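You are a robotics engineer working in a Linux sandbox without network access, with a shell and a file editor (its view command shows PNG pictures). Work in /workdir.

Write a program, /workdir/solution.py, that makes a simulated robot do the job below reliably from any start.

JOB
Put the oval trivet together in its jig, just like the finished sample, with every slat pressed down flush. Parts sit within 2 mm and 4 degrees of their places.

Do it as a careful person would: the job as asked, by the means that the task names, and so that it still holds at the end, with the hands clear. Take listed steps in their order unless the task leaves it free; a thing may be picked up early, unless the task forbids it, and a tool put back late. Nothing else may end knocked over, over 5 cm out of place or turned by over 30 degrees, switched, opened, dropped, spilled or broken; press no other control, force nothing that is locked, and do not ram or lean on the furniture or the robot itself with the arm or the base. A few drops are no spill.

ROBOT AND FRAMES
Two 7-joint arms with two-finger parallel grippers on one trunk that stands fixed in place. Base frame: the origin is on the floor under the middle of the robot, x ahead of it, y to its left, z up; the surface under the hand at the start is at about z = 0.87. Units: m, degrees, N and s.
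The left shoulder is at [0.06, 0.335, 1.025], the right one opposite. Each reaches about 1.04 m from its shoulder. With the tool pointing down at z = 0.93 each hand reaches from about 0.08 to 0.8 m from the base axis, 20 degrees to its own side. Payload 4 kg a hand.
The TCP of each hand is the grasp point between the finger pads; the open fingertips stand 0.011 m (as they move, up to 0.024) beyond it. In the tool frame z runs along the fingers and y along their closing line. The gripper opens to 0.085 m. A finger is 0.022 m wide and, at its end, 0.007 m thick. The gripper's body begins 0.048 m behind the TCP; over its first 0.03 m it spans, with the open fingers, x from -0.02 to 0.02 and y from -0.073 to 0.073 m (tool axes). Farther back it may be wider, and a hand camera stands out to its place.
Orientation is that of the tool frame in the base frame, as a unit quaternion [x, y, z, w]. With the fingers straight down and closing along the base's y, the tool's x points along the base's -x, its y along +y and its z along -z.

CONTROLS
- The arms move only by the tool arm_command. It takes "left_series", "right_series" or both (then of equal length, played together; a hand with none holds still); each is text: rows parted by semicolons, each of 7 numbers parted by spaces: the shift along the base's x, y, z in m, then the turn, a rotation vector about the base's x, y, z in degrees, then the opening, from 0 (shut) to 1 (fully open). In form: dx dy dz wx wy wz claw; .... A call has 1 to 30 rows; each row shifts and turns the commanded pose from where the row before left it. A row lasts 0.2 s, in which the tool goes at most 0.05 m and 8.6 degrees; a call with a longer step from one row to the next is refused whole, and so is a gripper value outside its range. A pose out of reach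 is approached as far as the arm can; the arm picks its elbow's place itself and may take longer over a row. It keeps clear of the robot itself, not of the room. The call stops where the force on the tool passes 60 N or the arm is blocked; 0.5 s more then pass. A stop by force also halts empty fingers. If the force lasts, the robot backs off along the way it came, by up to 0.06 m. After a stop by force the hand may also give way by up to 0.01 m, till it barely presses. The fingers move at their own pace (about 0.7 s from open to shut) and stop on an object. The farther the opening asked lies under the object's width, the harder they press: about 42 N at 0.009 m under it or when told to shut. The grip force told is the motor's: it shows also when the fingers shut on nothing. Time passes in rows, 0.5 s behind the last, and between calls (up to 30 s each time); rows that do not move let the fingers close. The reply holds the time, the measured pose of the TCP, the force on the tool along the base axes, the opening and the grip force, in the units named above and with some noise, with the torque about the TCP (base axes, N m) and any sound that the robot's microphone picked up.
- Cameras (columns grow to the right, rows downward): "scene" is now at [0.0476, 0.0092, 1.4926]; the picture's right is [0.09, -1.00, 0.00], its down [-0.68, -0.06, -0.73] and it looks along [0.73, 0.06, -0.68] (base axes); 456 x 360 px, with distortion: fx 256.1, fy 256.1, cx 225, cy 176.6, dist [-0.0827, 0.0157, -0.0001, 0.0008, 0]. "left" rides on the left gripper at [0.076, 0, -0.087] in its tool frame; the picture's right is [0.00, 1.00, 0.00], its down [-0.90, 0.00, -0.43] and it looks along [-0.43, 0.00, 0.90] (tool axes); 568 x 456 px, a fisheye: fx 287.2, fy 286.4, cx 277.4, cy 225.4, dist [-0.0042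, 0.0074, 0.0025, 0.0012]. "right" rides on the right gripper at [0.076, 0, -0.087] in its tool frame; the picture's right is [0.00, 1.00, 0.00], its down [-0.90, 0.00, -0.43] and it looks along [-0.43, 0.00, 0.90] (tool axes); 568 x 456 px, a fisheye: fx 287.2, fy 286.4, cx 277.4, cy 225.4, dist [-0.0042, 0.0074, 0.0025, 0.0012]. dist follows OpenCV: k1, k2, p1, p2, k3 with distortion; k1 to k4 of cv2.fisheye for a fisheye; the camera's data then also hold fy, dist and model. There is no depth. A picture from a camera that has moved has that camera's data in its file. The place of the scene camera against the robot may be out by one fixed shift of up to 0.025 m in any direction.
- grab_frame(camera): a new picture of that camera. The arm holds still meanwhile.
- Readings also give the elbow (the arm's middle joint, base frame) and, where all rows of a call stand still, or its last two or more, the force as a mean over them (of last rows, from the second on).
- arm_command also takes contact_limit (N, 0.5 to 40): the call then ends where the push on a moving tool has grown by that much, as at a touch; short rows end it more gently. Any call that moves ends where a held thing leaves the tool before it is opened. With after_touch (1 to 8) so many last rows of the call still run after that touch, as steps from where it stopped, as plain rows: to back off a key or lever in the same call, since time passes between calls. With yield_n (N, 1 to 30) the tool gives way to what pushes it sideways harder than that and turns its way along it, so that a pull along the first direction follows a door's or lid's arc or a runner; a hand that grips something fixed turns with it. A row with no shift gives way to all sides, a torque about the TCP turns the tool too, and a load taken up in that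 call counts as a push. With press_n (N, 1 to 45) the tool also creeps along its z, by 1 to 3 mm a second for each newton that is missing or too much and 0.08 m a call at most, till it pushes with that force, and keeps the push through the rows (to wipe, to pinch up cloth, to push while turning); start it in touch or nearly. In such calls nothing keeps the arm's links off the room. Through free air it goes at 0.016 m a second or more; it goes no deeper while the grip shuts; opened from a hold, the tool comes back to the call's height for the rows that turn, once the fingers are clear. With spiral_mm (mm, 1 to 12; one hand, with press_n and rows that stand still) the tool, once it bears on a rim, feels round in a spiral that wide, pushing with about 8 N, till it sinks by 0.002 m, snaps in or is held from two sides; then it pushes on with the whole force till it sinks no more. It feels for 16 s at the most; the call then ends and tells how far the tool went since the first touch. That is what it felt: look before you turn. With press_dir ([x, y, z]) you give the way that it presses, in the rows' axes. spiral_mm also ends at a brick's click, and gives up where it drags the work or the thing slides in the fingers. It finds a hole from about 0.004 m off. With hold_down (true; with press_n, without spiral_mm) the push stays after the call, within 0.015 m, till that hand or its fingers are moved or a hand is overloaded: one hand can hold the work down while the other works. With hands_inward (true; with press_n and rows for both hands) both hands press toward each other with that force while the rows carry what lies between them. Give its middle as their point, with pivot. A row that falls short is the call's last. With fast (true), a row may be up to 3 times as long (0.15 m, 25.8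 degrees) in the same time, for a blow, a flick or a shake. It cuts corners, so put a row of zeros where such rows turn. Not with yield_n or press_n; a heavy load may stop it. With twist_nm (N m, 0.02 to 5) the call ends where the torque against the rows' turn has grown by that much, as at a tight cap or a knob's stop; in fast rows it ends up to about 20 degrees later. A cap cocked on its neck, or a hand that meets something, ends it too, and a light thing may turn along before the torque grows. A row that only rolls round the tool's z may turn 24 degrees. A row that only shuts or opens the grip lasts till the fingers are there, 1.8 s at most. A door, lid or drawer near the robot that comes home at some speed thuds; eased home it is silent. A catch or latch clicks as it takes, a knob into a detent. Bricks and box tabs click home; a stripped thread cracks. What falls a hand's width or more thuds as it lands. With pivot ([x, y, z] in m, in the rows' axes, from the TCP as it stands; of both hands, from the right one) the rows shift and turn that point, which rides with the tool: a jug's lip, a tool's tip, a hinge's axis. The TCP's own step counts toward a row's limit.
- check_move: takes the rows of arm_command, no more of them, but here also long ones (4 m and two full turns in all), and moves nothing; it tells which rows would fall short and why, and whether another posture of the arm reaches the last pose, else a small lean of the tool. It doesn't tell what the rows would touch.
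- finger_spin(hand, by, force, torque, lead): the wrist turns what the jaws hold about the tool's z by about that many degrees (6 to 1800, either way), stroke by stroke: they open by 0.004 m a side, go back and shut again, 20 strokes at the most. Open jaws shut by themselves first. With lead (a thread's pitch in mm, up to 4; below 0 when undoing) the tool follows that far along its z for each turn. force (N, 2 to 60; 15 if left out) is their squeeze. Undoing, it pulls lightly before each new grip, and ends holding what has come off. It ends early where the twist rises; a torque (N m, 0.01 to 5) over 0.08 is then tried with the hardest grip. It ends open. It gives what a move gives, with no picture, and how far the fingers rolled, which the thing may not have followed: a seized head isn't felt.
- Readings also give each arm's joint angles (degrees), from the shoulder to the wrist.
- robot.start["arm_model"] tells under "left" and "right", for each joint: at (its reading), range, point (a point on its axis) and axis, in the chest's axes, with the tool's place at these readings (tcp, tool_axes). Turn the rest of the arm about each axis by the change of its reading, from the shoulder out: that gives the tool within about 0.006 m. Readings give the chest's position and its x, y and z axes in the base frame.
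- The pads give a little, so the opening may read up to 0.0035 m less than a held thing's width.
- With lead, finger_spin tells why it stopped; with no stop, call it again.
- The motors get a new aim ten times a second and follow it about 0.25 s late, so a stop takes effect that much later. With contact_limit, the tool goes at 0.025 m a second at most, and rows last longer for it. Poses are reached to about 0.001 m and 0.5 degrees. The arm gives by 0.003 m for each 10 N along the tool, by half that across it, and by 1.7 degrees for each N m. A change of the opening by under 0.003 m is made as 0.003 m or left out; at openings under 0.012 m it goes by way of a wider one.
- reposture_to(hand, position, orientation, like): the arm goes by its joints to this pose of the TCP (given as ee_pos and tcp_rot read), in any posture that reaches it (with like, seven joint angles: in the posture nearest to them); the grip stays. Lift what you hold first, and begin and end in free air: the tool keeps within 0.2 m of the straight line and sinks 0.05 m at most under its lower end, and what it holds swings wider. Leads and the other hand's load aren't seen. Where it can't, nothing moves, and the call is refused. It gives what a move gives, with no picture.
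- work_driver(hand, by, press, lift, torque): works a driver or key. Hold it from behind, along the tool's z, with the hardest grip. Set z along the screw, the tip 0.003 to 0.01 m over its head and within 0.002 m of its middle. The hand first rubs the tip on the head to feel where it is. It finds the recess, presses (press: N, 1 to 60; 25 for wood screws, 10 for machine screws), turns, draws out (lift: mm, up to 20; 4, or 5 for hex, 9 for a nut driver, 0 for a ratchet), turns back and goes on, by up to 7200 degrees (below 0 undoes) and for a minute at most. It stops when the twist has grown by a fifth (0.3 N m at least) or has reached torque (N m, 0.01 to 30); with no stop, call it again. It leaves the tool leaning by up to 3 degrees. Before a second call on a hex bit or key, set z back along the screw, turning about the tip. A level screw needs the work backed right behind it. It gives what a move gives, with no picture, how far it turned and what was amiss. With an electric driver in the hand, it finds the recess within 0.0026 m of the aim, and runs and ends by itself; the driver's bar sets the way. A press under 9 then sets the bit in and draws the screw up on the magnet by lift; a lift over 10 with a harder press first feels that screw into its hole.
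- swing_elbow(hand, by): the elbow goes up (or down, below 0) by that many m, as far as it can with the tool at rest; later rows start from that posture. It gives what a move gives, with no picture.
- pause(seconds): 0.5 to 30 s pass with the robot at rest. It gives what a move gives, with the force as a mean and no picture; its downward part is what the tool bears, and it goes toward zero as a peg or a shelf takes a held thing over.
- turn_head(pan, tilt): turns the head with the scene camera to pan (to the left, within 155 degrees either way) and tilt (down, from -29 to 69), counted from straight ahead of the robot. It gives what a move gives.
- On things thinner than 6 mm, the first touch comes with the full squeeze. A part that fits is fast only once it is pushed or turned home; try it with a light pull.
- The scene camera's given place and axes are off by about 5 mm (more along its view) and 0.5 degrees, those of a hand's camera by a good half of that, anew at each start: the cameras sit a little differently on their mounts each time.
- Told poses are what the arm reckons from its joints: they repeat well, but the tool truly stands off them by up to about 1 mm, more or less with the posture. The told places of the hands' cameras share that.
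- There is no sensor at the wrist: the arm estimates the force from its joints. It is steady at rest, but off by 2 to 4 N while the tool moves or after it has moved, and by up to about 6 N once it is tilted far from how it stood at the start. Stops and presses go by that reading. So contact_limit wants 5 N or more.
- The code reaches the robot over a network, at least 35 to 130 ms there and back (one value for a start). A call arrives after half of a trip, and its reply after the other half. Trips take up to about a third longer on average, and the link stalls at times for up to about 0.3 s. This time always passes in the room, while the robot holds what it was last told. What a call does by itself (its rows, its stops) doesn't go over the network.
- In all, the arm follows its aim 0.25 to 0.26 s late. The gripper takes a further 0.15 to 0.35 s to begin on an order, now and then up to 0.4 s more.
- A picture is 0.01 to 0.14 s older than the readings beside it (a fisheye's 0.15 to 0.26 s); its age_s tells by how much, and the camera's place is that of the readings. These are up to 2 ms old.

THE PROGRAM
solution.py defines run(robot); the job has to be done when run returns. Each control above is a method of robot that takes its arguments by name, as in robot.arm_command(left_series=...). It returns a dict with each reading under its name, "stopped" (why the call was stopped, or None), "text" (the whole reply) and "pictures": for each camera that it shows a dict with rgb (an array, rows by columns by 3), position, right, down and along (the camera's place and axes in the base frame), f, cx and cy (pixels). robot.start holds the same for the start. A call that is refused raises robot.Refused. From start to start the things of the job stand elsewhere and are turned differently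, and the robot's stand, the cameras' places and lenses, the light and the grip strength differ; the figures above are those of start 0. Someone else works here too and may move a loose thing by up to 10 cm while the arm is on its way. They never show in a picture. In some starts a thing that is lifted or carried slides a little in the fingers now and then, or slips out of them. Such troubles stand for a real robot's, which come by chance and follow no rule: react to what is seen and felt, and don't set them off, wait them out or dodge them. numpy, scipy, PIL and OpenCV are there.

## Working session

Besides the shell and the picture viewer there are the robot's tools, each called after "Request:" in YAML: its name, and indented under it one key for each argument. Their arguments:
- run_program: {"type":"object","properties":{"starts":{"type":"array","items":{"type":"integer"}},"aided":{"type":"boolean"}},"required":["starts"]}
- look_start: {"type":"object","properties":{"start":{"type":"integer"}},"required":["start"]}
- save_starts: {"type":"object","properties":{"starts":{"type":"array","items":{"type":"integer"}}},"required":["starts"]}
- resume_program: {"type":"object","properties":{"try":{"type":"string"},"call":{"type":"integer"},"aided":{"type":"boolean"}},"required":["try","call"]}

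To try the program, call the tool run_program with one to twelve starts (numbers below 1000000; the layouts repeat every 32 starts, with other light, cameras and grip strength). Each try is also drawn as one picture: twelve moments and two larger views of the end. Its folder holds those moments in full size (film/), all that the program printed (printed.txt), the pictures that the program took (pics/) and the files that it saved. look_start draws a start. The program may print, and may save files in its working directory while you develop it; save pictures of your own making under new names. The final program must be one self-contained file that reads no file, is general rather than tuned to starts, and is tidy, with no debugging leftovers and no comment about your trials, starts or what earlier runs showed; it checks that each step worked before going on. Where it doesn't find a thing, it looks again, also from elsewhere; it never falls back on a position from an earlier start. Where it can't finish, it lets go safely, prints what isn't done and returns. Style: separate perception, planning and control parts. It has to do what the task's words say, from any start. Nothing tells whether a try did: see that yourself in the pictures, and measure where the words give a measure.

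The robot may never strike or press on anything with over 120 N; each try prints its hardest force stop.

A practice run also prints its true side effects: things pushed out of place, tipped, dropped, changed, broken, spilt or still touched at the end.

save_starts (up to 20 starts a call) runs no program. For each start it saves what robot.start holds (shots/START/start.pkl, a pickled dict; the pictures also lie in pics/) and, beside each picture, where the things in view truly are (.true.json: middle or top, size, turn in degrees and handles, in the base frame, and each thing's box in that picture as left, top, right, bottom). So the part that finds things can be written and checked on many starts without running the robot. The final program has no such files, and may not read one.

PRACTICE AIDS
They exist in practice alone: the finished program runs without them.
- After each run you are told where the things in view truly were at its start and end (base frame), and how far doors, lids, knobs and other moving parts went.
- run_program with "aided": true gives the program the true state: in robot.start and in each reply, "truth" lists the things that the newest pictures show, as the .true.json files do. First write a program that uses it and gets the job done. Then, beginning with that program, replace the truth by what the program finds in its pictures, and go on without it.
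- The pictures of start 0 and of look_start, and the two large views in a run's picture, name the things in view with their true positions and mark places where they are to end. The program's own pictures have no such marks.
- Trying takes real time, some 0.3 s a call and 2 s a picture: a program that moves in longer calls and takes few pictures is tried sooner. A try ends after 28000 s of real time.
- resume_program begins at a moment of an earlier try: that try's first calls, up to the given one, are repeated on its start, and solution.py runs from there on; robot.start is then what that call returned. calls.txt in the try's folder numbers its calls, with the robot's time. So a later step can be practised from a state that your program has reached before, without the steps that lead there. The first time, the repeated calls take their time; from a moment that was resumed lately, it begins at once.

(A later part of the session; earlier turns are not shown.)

View /workdir/runs/002_start1/pics/000_left.png

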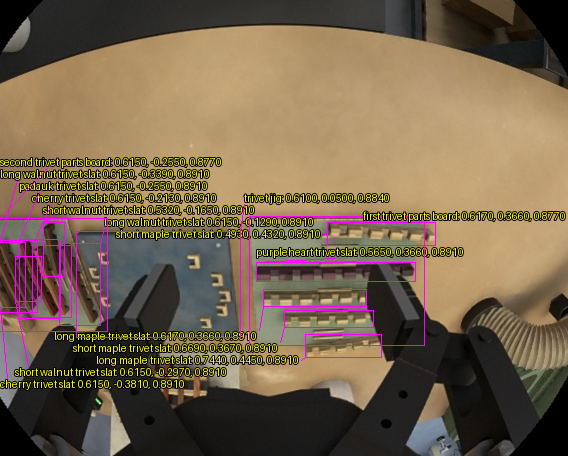

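```bash
cd /workdir; mkdir -p dev; cat > dev/base.py <<'EOF'
import numpy as np, pickle
from scipy.spatial.transform import Rotation as Rot
DOWN = Rot.from_quat([0,1,0,0])
def down(yaw, pitch=0):
    return Rot.from_euler('z', yaw, degrees=True) * DOWN * Rot.from_euler('y', pitch, degrees=True)
class H:
    def __init__(s, robot):
        s.r = robot; s.last = robot.start; s.log=[]
        s.op = {h: 1.0 for h in ('left','right')}
    def pose(s, h):
        return np.array(s.last[h+'_ee_pos']), Rot.from_quat(s.last[h+'_tcp_rot'])
    def rows(s, h, p, R=None, op=None, step=0.045, turn=8.0):
        p0, R0 = s.pose(h)
        d = np.array(p) - p0
        w = np.degrees((R * R0.inv()).as_rotvec()) if R is not None else np.zeros(3)
        n = max(1, int(np.ceil(max(np.linalg.norm(d)/step, np.linalg.norm(w)/turn))))
        if op is not None: s.op[h] = op
        return [list(d/n) + list(w/n) + [s.op[h]]]*n
    def send(s, h, rows, **kw):
        for i in range(0, len(rows), 30):
            txt = '; '.join(' '.join('%.5f' % v for v in r) for r in rows[i:i+30])
            s.last = s.r.arm_command(**{h+'_series': txt}, **kw)
        return s.last
    def go(s, h, p, R=None, op=None, step=0.045, **kw):
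        r = s.send(h, s.rows(h, p, R, op, step), **kw)
        print(h, 'go', np.round(p,4), '->', r[h+'_ee_pos'], r[h+'_tcp_rot'], 'J', r[h+'_joint angles'], 'F', r[h+'_ft_force'], 'op', r[h+'_opening'], r['stopped'], list(r.get('pictures',{})))
        return r
    def snap(s, cam, tag=''):
        r = s.r.grab_frame(camera=cam)
        s.log.append((tag, cam, r, {k:v for k,v in s.last.items() if k!='pictures'}))
        pickle.dump(s.log, open('log.pkl','wb'))
        return r
EOF
cat dev/base.py > solution.py; cat >> solution.py <<'EOF'
def run(robot):
    h = H(robot)
    print(robot.start['truth'][:2])
    r = h.go('left', [0.62,0.38,1.05], down(0))
    print(r['text'])
    r = h.snap('left','board1')
    print(r['text']); print(list(r))
    h.go('right', [0.66,-0.25,1.05], down(0)); h.snap('right','board2')
    h.go('right', [0.66,-0.213,0.95], down(0), op=0.4); h.snap('right','board2 near')
    h.go('right', [0.66,-0.213,1.05], down(0))
    h.go('right', [0.66,-0.2,1.0], down(90)); h.snap('right','board2 side')
    h.go('right', [0.5,-0.35,1.1], down(0))
    h.go('left', [0.62,0.05,1.05], down(0)); h.snap('left','jig')
    h.go('left', [0.66,0.15,0.95], down(0)); h.snap('left','jig near')
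    h.go('left', [0.66,0.1,1.05], down(0))
    h.go('left', [0.62,0.05,1.08], down(0,35)); h.snap('left','tilt')
    h.go('left', [0.62,0.05,1.08], down(0,-35)); h.snap('left','tilt2')
    h.go('left', [0.62,0.2,1.05], down(0))
    h.go('left', [0.586,0.386,1.05], down(-90)); h.snap('left','b1 turned')
    h.go('left', [0.586,0.386,0.95], down(-95), op=0.4); h.snap('left','b1 near')
    h.go('left', [0.586,0.386,1.05], down(-95))
    h.go('left', [0.6,0.386,1.05], down(0))
    h.go('left', [0.6,0.386,0.95], down(0), op=1); h.snap('left','b1 near side')
    h.go('left', [0.6,0.386,1.1], down(0))
    h.go('left', [0.4,0.386,1.1], down(0))
    h.snap('scene','scene')
EOF
```

```text
(no output)
```

Request:
run_program:
  starts: [0]
  aided: true

```text
start 0: the program ran to its end; ended at 32 s after 31 calls; force stops 0; side effects: none; picture: runs/003_start0/film.png
truly, at the start (base frame, m): short maple trivet slat middle [0.534, 0.39, 0.891], turned -95.0 degrees; purpleheart trivet slat middle [0.586, 0.386, 0.891], turned -95.0 degrees; long maple trivet slat middle [0.638, 0.381, 0.891], turned -95.0 degrees; short maple trivet slat middle [0.69, 0.377, 0.891], turned -95.0 degrees; long maple trivet slat middle [0.742, 0.373, 0.891], turned -95.0 degrees; long walnut trivet slat middle [0.665, -0.129, 0.891], turned 0.0 degrees; short walnut trivet slat middle [0.665, -0.171, 0.891], turned 0.0 degrees; cherry trivet slat middle [0.665, -0.213, 0.891], turned 0.0 degrees; padauk trivet slat middle [0.665, -0.255, 0.891], turned 0.0 degrees; short walnut trivet slat middle [0.665, -0.297, 0.891], turned 0.0 degrees; long walnut trivet slat middle [0.665, -0.339, 0.891], turned 0.0 degrees; cherry trivet slat middle [0.665, -0.381, 0.891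], turned 0.0 degrees; trivet jig middle [0.66, 0.05, 0.884], turned -90.0 degrees; first trivet parts board middle [0.638, 0.381, 0.877], turned -95.0 degrees
truly, at the end (base frame, m): short maple trivet slat middle [0.534, 0.39, 0.891], turned -95.0 degrees; purpleheart trivet slat middle [0.586, 0.386, 0.891], turned -95.0 degrees; long maple trivet slat middle [0.638, 0.381, 0.891], turned -95.0 degrees; short maple trivet slat middle [0.69, 0.377, 0.891], turned -95.0 degrees; long maple trivet slat middle [0.742, 0.373, 0.891], turned -95.0 degrees; long walnut trivet slat middle [0.665, -0.129, 0.891], turned 0.0 degrees; short walnut trivet slat middle [0.665, -0.171, 0.891], turned 0.0 degrees; cherry trivet slat middle [0.665, -0.213, 0.891], turned 0.0 degrees; padauk trivet slat middle [0.665, -0.255, 0.891], turned 0.0 degrees; short walnut trivet slat middle [0.665, -0.297, 0.891], turned 0.0 degrees; long walnut trivet slat middle [0.665, -0.339, 0.891], turned 0.0 degrees; cherry trivet slat middle [0.665, -0.381, 0.891], turned 0.0 degrees; second trivet parts board middle [0.665, -0.255, 0.877], turned -90.0 degrees; first trivet parts board middle [0.638, 0.381, 0.877], turned -95.0 degrees; wooden mallet middle [0.698, -0.46, 0.89], turned -88.0 degrees
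truly, parts that move: standing dowel slides from 0 (shut) to 21 (open) mm: 0 at the start, 0 to 0 on the way, 0 at the end
  1.  ] -> [0.659, -0.2079, 1.0299] [-0.294, 0.956, 0.001, 0.0] J [-5.6, 67.8, -106.6, 40.3, 87.2, 117.3, 175.5] F [-1.1, 0.5, 0.6] op 0.0343 None []
right go [ 0.5  -0.35  1.1 ] -> [0.4997, -0.3497, 1.1002] [-0.001, 1.0, -0.001, 0.004] J [-43.6, 45.7, -96.1, 74.4, 47.9, 104.9, 141.0] F [1.1, 1.3, -0.3] op 0.0343 None []
left go [0.62 0.05 1.05] -> [0.6193, 0.05, 1.0494] [-0.001, 1.0, 0.002, -0.001] J [20.5, 50.7, -25.4, 29.7, 20.0, 101.9, 146.9] F [1.3, 0.1, -1.3] op 0.0852 None []
left go [0.66 0.15 0.95] -> [0.6602, 0.1503, 0.9509] [0.001, 1.0, -0.002, 0.0] J [7.0, 51.0, -26.2, 48.7, 20.0, 83.8, 153.6] F [0.4, -2.1, -0.4] op 0.0852 None []
left go [0.66 0.1  1.05] -> [0.6608, 0.0996, 1.0501] [0.0, 1.0, 0.0, 0.001] J [17.3, 55.7, -24.5, 18.5, 21.0, 107.2, 154.8] F [0.6, -3.4, -1.3] op 0.0852 None []
left go [0.62 0.05 1.08] -> [0.6576, 0.0967, 1.0516] [0.0, 1.0, 0.002, -0.019] J [20.1, 61.2, -23.3, 4.9, 21.6, 116.4, 157.5] F [-0.2, -2.9, 0.6] op 0.0852 None []
left go [0.62 0.05 1.08] -> [0.6196, 0.0506, 1.08] [0.002, 0.953, -0.003, 0.302] J [21.9, 25.2, -21.7, 80.3, 39.0, 53.1, 123.0] F [1.8, 0.9, -1.7] op 0.0852 None []
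left go [0.62 0.2  1.05] -> [0.6198, 0.1994, 1.0499] [-0.002, 1.0, -0.001, 0.0] J [1.7, 40.9, -27.9, 50.2, 17.7, 92.3, 157.0] F [1.0, -3.2, -0.9] op 0.0852 None []
left go [0.586 0.386 1.05 ] -> [0.605, 0.2834, 1.0491] [0.34, 0.94, 0.002, 0.004] J [-21.1, 65.1, -108.4, 58.7, 76.7, 117.3, 175.0] F [0.8, -1.7, -0.3] op 0.0852 None []
left go [0.586 0.386 0.95 ] -> [0.604, 0.2829, 1.0485] [0.347, 0.938, 0.003, 0.004] J [-21.2, 65.1, -108.3, 59.0, 76.5, 117.2, 175.5] F [0.5, -0.6, -2.0] op 0.0341 None []
left go [0.586 0.386 1.05 ] -> [0.6028, 0.2836, 1.0485] [0.347, 0.938, 0.003, 0.004] J [-21.4, 65.0, -108.3, 59.3, 76.4, 117.2, 175.4] F [0.5, -1.7, -1.5] op 0.0341 None []
left go [0.6   0.386 1.05 ] -> [0.5997, 0.386, 1.0499] [-0.001, 1.0, -0.001, 0.001] J [-34.4, 56.6, -90.8, 59.1, 60.8, 106.9, 150.5] F [-0.4, -2.0, -0.2] op 0.0341 None []
left go [0.6   0.386 0.95 ] -> [0.6, 0.3859, 0.9491] [0.003, 1.0, 0.001, -0.002] J [-37.8, 63.5, -88.2, 72.1, 64.2, 96.6, 144.9] F [1.0, -1.1, 0.0] op 0.0852 None []
left go [0.6   0.386 1.1  ] -> [0.5999, 0.3857, 1.1003] [0.002, 1.0, -0.001, 0.0] J [-30.7, 52.1, -87.2, 49.3, 58.1, 111.8, 156.2] F [-1.0, -2.1, -0.4] op 0.0852 None []
left go [0.4   0.386 1.1  ] -> [0.3989, 0.3864, 1.0994] [-0.003, 1.0, 0.003, 0.006] J [-65.3, 41.7, -108.8, 91.3, 40.6, 101.0, 140.0] F [1.9, -2.7, 0.8] op 0.0852 None []
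```

```bash
cd /workdir; ls runs/003_start0 runs/003_start0/pics; cut -c1-260 runs/003_start0/printed.txt | head -60; cat runs/003_start0/calls.txt | cut -c1-150 | head
```

```text
runs/003_start0:
calls.txt
film
film.png
log.pkl
pics
printed.txt
solution.py

runs/003_start0/pics:
000_left.json
000_left.png
000_right.json
000_right.png
000_scene.json
000_scene.png
002_left.json
002_left.png
004_right.json
004_right.png
007_right.json
007_right.png
010_right.json
010_right.png
014_left.json
014_left.png
016_left.json
016_left.png
020_left.json
020_left.png
022_left.json
022_left.png
026_left.json
026_left.png
028_left.json
028_left.png
033_left.json
033_left.png
036_scene.json
036_scene.png
[{'name': 'short maple trivet slat', 'centre': [0.534, 0.39, 0.891], 'size': [0.176, 0.012, 0.024], 'yaw': -95.0, 'tilt': 0, 'foot_top_z': [0.879, 0.903]}, {'name': 'purpleheart trivet slat', 'centre': [0.586, 0.386, 0.891], 'size': [0.262, 0.012, 0.024], 'yaw
left go [0.62 0.38 1.05] -> [0.6201, 0.3801, 1.0498] [0.0, 1.0, -0.002, -0.001] J [-17.2, 38.9, -27.3, 53.8, 16.6, 90.7, 175.4] F [0.8, -2.2, -0.4] op 0.0852 None []
clock: 2.0
left_ee_pos: [0.6201, 0.3801, 1.0498]
left_tcp_rot: [0.0, 1.0, -0.002, -0.001]
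left_ft_force: [0.8, -2.2, -0.4]
left_ft_torque: [0.27, 0.29, 0.13]
left_opening: 0.0852
left_finger_force: 0.0
left_joint angles: [-17.2, 38.9, -27.3, 53.8, 16.6, 90.7, 175.4]
left_elbow: [0.3081, 0.413, 1.3539]
right_ee_pos: [0.3556, -0.1233, 1.1992]
right_tcp_rot: [0.0, 1.0, 0.0, 0.001]
right_ft_force: [0.2, 0.4, -0.2]
right_ft_torque: [-0.02, 0.04, 0.08]
right_opening: 0.0852
right_finger_force: 0.0
right_joint angles: [31.0, 7.4, -4.6, 70.5, 0.6, 102.1, 144.6]
right_elbow: [0.1089, -0.3069, 1.442]
left joints allow a turn about the tool's z of: [0.0, -360.0]
chest position: [-0.0, -0.0003, 1.0248]
chest axes: [[1.0, 0.0001, 0.0], [-0.0001, 1.0, 0.0001], [0.0, -0.0001, 1.0]]
head pan, tilt: [5.1, 42.8]
taken
['stopped', 'text', 'taken', 'truth', 'pictures']
right go [ 0.66 -0.25  1.05] -> [0.6599, -0.2508, 1.0504] [0.0, 1.0, 0.001, -0.001] J [8.0, 44.1, 2.0, 39.8, -1.6, 96.2, 173.3] F [0.3, 1.8, -0.6] op 0.0852 None []
right go [ 0.66  -0.213  0.95 ] -> [0.6596, -0.2123, 0.9491] [0.001, 1.0, -0.001, 0.001] J [12.1, 45.8, 2.4, 55.1, -1.6, 79.1, 169.8] F [-0.9, 2.7, -0.5] op 0.0343 None []
right go [ 0.66  -0.213  1.05 ] -> [0.6604, -0.2137, 1.05] [0.001, 1.0, -0.002, 0.002] J [11.4, 45.2, 1.6, 37.7, -0.9, 96.9, 169.4] F [0.0, 0.5, -0.2] op 0.0343 None []
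right go [ 0.66 -0.2   1.  ] -> [0.659, -0.2079, 1.0299] [-0.294, 0.956, 0.001, 0.0] J [-5.6, 67.8, -106.6, 40.3, 87.2, 117.3, 175.5] F [-1.1, 0.5, 0.6] op 0.0343 None []
right go [ 0.5  -0.35  1.1 ] -> [0.4997, -0.3497, 1.1002] [-0.001, 1.0, -0.001, 0.004] J [-43.6, 45.7, -96.1, 74.4, 47.9, 104.9, 141.0] F [1.1, 1.3, -0.3] op 0.0343 None []
left go [0.62 0.05 1.05] -> [0.6193, 0.05, 1.0494] [-0.001, 1.0, 0.002, -0.001] J [20.5, 50.7, -25.4, 29.7, 20.0, 101.9, 146.9] F [1.3, 0.1, -1.3] op 0.0852 None []
left go [0.66 0.15 0.95] -> [0.6602, 0.1503, 0.9509] [0.001, 1.0, -0.002, 0.0] J [7.0, 51.0, -26.2, 48.7, 20.0, 83.8, 153.6] F [0.4, -2.1, -0.4] op 0.0852 None []
left go [0.66 0.1  1.05] -> [0.6608, 0.0996, 1.0501] [0.0, 1.0, 0.0, 0.001] J [17.3, 55.7, -24.5, 18.5, 21.0, 107.2, 154.8] F [0.6, -3.4, -1.3] op 0.0852 None []
left go [0.62 0.05 1.08] -> [0.6576, 0.0967, 1.0516] [0.0, 1.0, 0.002, -0.019] J [20.1, 61.2, -23.3, 4.9, 21.6, 116.4, 157.5] F [-0.2, -2.9, 0.6] op 0.0852 None []
left go [0.62 0.05 1.08] -> [0.6196, 0.0506, 1.08] [0.002, 0.953, -0.003, 0.302] J [21.9, 25.2, -21.7, 80.3, 39.0, 53.1, 123.0] F [1.8, 0.9, -1.7] op 0.0852 None []
left go [0.62 0.2  1.05] -> [0.6198, 0.1994, 1.0499] [-0.002, 1.0, -0.001, 0.0] J [1.7, 40.9, -27.9, 50.2, 17.7, 92.3, 157.0] F [1.0, -3.2, -0.9] op 0.0852 None []
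left go [0.586 0.386 1.05 ] -> [0.605, 0.2834, 1.0491] [0.34, 0.94, 0.002, 0.004] J [-21.1, 65.1, -108.4, 58.7, 76.7, 117.3, 175.0] F [0.8, -1.7, -0.3] op 0.0852 None []
left go [0.586 0.386 0.95 ] -> [0.604, 0.2829, 1.0485] [0.347, 0.938, 0.003, 0.004] J [-21.2, 65.1, -108.3, 59.0, 76.5, 117.2, 175.5] F [0.5, -0.6, -2.0] op 0.0341 None []
left go [0.586 0.386 1.05 ] -> [0.6028, 0.2836, 1.0485] [0.347, 0.938, 0.003, 0.004] J [-21.4, 65.0, -108.3, 59.3, 76.4, 117.2, 175.4] F [0.5, -1.7, -1.5] op 0.0341 None []
left go [0.6   0.386 1.05 ] -> [0.5997, 0.386, 1.0499] [-0.001, 1.0, -0.001, 0.001] J [-34.4, 56.6, -90.8, 59.1, 60.8, 106.9, 150.5] F [-0.4, -2.0, -0.2] op 0.0341 None []
left go [0.6   0.386 0.95 ] -> [0.6, 0.3859, 0.9491] [0.003, 1.0, 0.001, -0.002] J [-37.8, 63.5, -88.2, 72.1, 64.2, 96.6, 144.9] F [1.0, -1.1, 0.0] op 0.0852 None []
left go [0.6   0.386 1.1  ] -> [0.5999, 0.3857, 1.1003] [0.002, 1.0, -0.001, 0.0] J [-30.7, 52.1, -87.2, 49.3, 58.1, 111.8, 156.2] F [-1.0, -2.1, -0.4] op 0.0852 None []
left go [0.4   0.386 1.1  ] -> [0.3989, 0.3864, 1.0994] [-0.003, 1.0, 0.003, 0.006] J [-65.3, 41.7, -108.8, 91.3, 40.6, 101.0, 140.0] F [1.9, -2.7, 0.8] op 0.0852 None []
1 2.0 s arm_command
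2 2.0 s grab_frame
3 4.4 s arm_command
4 4.4 s grab_frame
5 6.0 s arm_command
6 6.1 s grab_frame
7 7.2 s arm_command
8 10.1 s arm_command
9 10.1 s grab_frame
10 11.7 s arm_command
```

View /workdir/runs/003_start0/film.png

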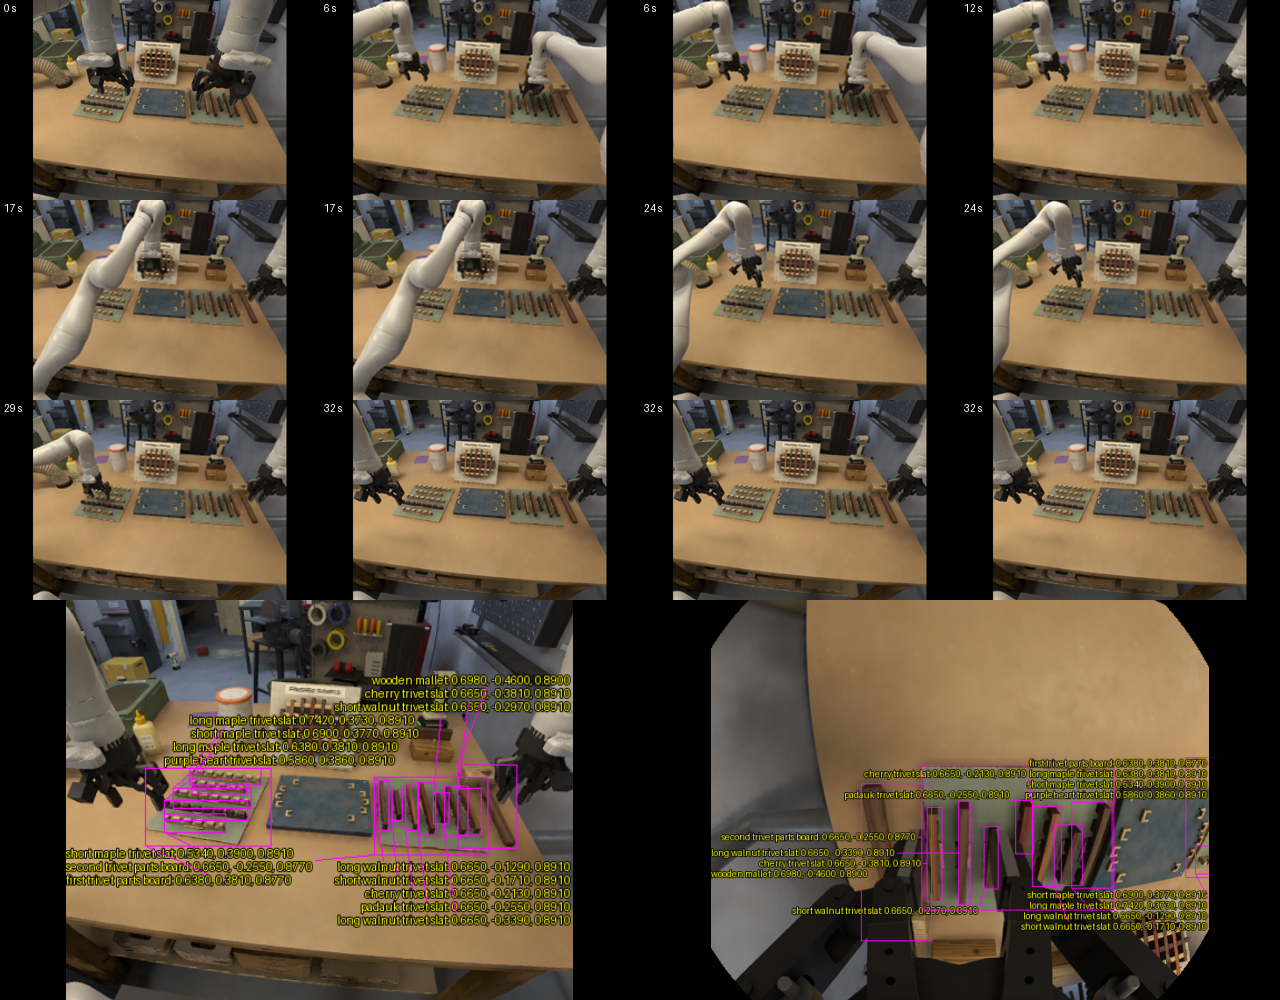

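```bash
cd /workdir; cat > dev/mont.py <<'EOF'
import sys, cv2, numpy as np
out, cols, sc = sys.argv[1], int(sys.argv[2]), float(sys.argv[3])
ims=[cv2.imread(f) for f in sys.argv[4:]]
ims=[cv2.resize(i,None,fx=sc,fy=sc,interpolation=cv2.INTER_CUBIC if sc>1 else cv2.INTER_AREA) for i in ims]
h=max(i.shape[0] for i in ims); w=max(i.shape[1] for i in ims)
rows=(len(ims)+cols-1)//cols
m=np.zeros((rows*h,cols*w,3),np.uint8)
for k,i in enumerate(ims):
    m[k//cols*h:k//cols*h+i.shape[0],k%cols*w:k%cols*w+i.shape[1]]=i
cv2.imwrite(out,m)
EOF
P=runs/003_start0/pics; python3 dev/mont.py v/a.png 2 1.6 $P/002_left.png $P/004_right.png $P/014_left.png $P/016_left.png;  python3 dev/mont.py v/b.png 2 1.6 $P/007_right.png $P/010_right.png $P/022_left.png $P/033_left.png
```

```text
(no output)
```

View /workdir/v/a.png

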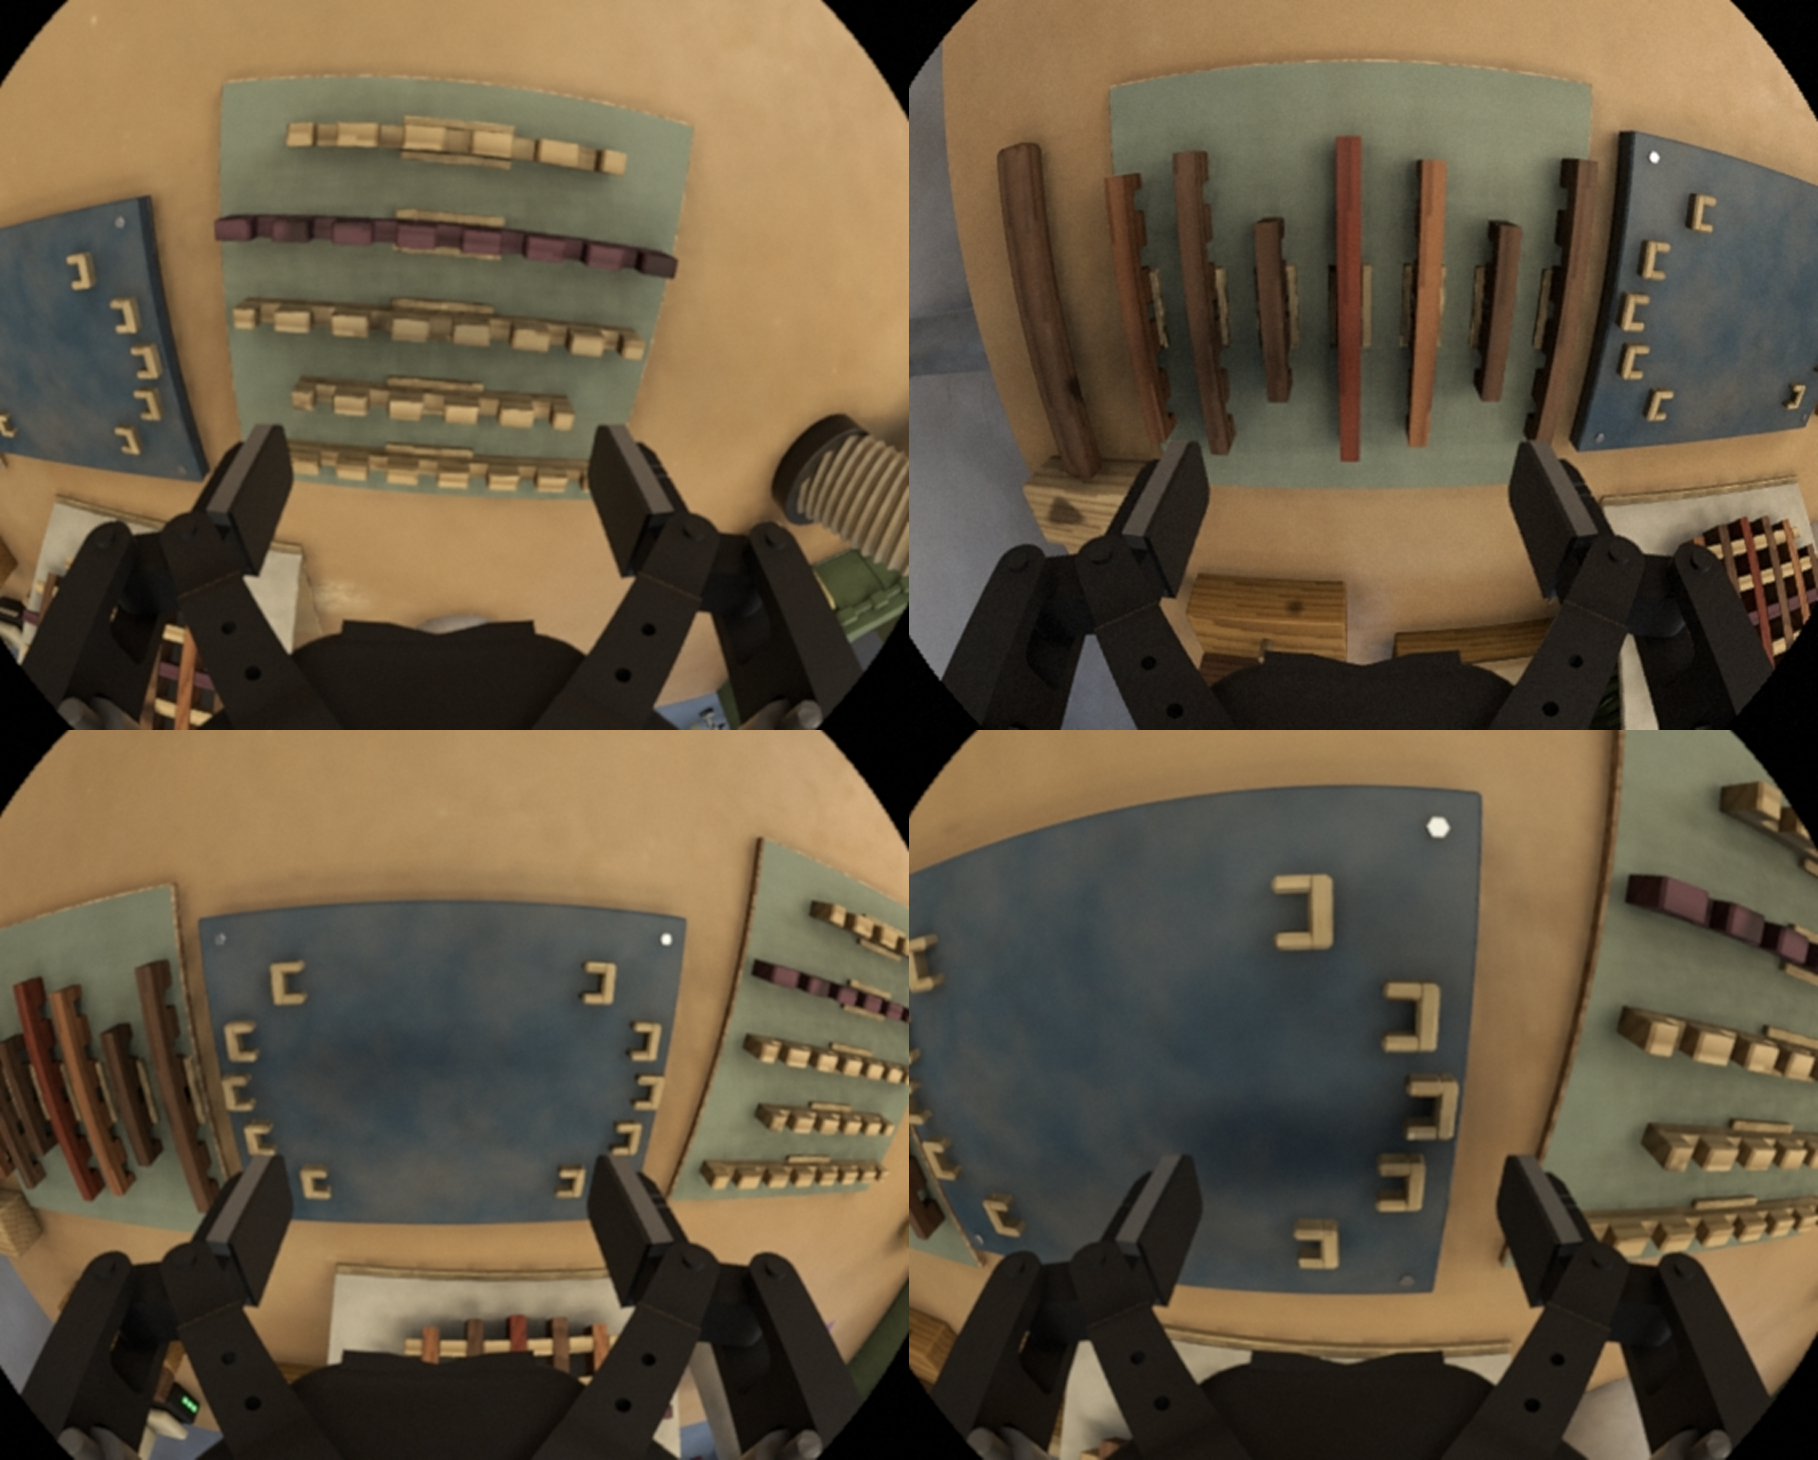

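View /workdir/v/b.png

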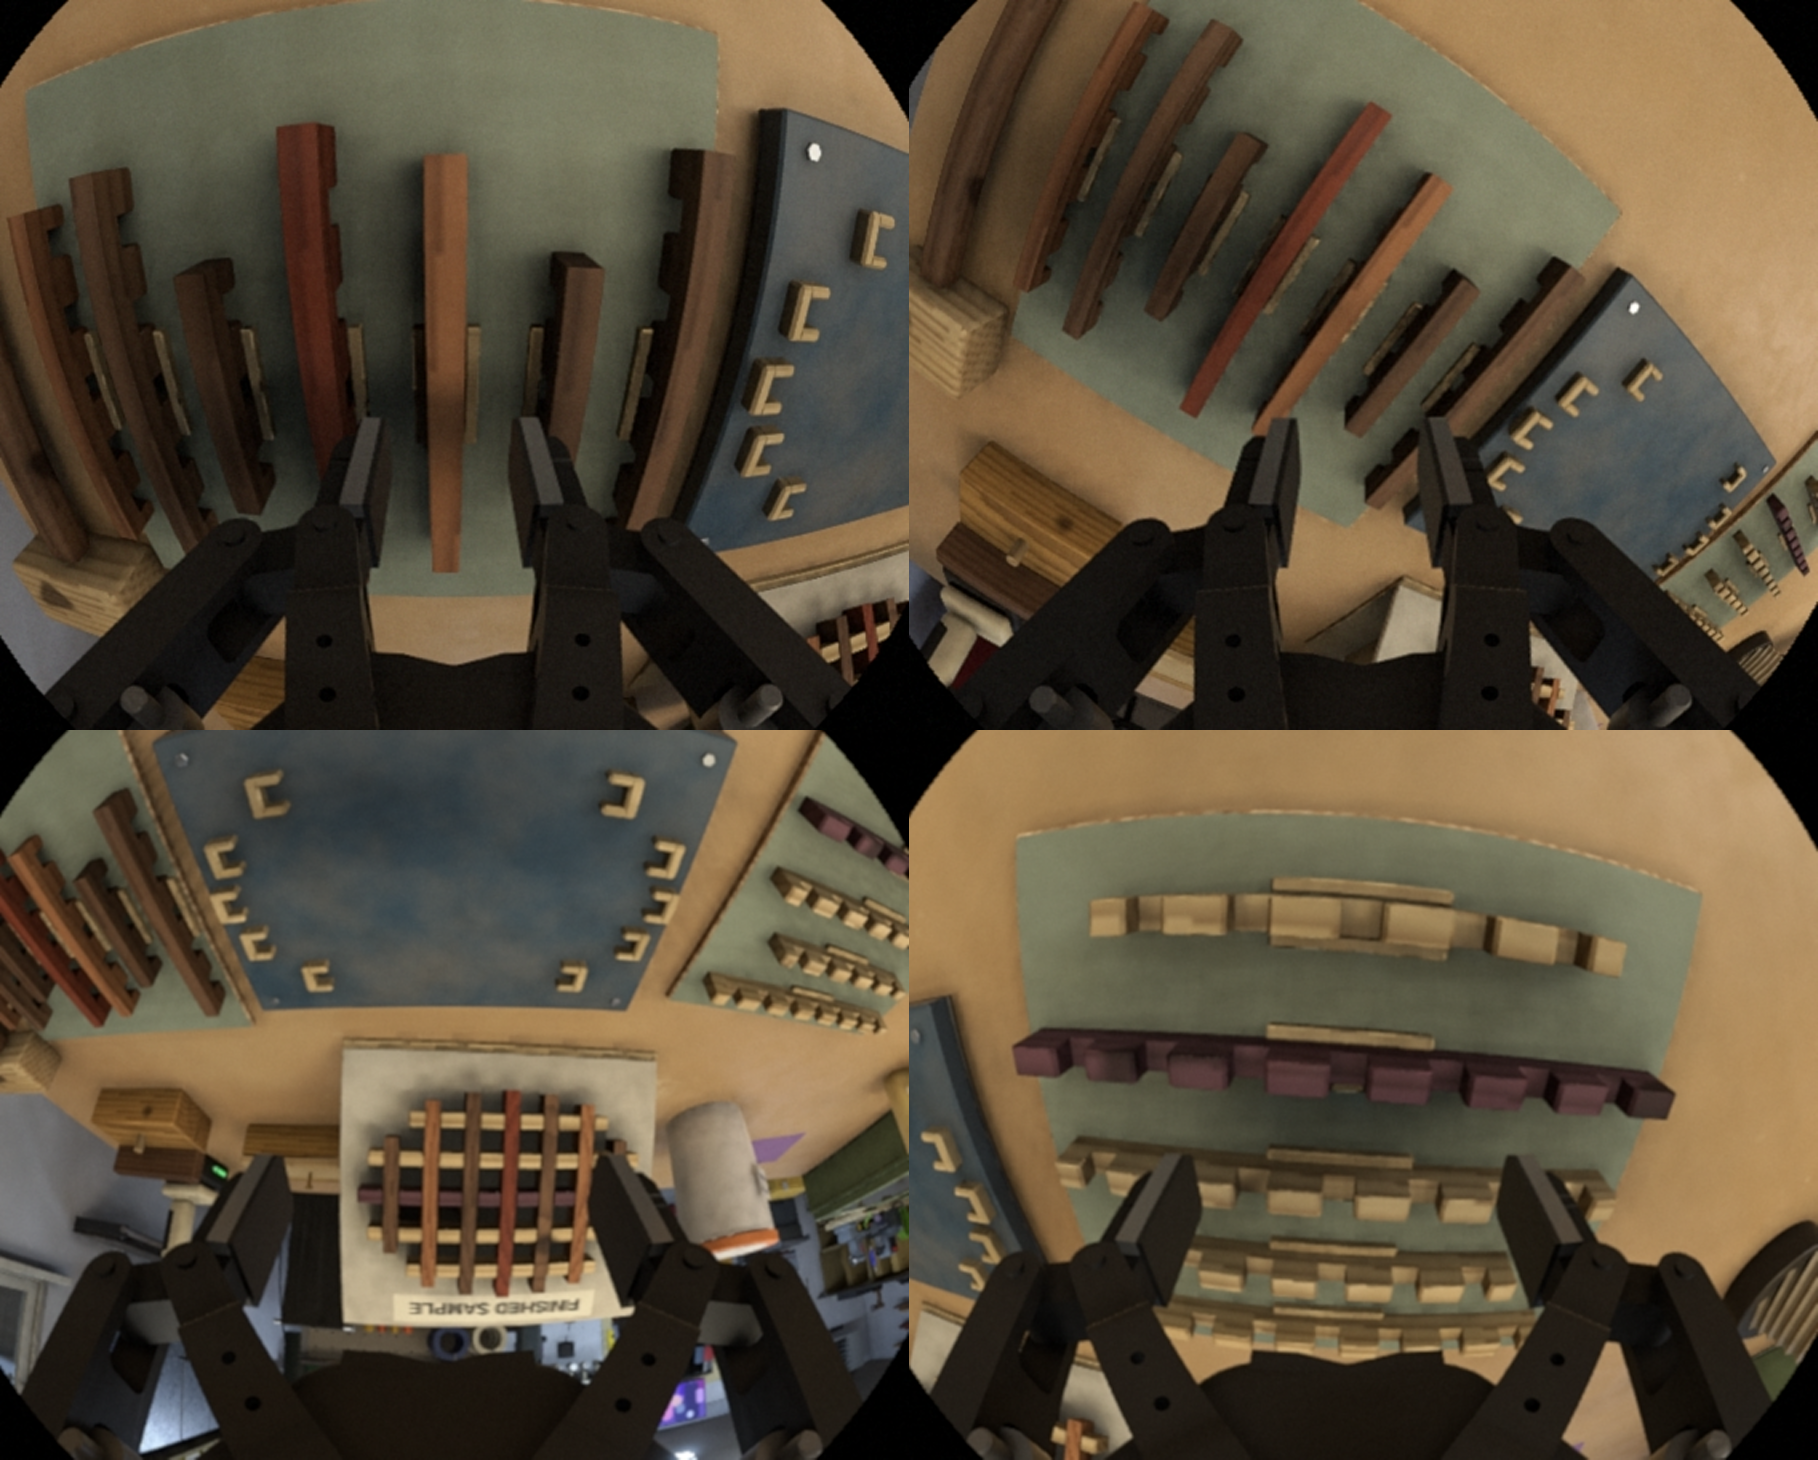

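```bash
cd /workdir; cat > dev/cam.py <<'EOF'
import numpy as np, cv2, json, pickle
def loadpic(path):
    d=json.load(open(path.replace('.png','.json'))); d={k:(np.array(v) if isinstance(v,list) else v) for k,v in d.items()}
    d['rgb']=cv2.imread(path)[...,::-1].copy(); return d
def project(p, X):
    R=np.array([p['right'],p['down'],p['along']]); q=(X-p['position'])@R.T
    k=p['dist']
    if p['model']=='fisheye':
        r=np.hypot(q[...,0],q[...,1])+1e-12; t=np.arctan2(r,q[...,2]); t2=t*t
        s=t*(1+t2*(k[0]+t2*(k[1]+t2*(k[2]+t2*k[3]))))/r
        return np.stack([p['f']*q[...,0]*s+p['cx'],p['fy']*q[...,1]*s+p['cy']],-1)
    x=q[...,0]/q[...,2]; y=q[...,1]/q[...,2]; r2=x*x+y*y; s=1+r2*(k[0]+r2*(k[1]+r2*k[4]))
    return np.stack([p['f']*(x*s+2*k[2]*x*y+k[3]*(r2+2*x*x))+p['cx'],p['fy']*(y*s+k[2]*(r2+2*y*y)+2*k[3]*x*y)+p['cy']],-1)
def ortho(p, c, half, z, res, yaw=0, grid=0.01):
    a=np.arange(-half[0],half[0]+1e-9,res); b=np.arange(-half[1],half[1]+1e-9,res)
    A,B=np.meshgrid(a,b,indexing='ij'); cs,sn=np.cos(np.radians(yaw)),np.sin(np.radians(yaw))
    X=np.stack([c[0]+cs*A-sn*B,c[1]+sn*A+cs*B,np.full_like(A,z)],-1)
    uv=project(p,X).astype(np.float32)
    im=cv2.remap(p['rgb'][...,::-1].copy(),uv[...,0],uv[...,1],cv2.INTER_CUBIC)
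    if grid:
        for g in np.arange(-30,31)*grid:
            i=int(round((g+half[0])/res)); j=int(round((g+half[1])/res))
            col=(0,0,255) if abs(g)<1e-9 else (255,255,255)
            if 0<=i<im.shape[0]: im[i,::4]=col; cv2.putText(im,'%d'%round(g*1000),(2,i-2),0,0.35,(0,255,255))
            if 0<=j<im.shape[1]: im[::4,j]=col; cv2.putText(im,'%d'%round(g*1000),(j+2,10),0,0.35,(0,255,255))
    return im
EOF
python3 -c "
import sys; sys.path.insert(0,'dev')
from cam import *
P='runs/003_start0/pics/'
a=ortho(loadpic(P+'014_left.png'),(0.66,0.05),(0.12,0.15),0.892,0.00025)
cv2.imwrite('v/a.png',a)
b=ortho(loadpic(P+'033_left.png'),(0.56,0.388),(0.045,0.145),0.903,0.0002,yaw=-5)
c=ortho(loadpic(P+'016_left.png'),(0.60,0.15),(0.06,0.145),0.892,0.0002)
cv2.imwrite('v/b.png',np.vstack([b,c]))
"
```

```text
(no output)
```

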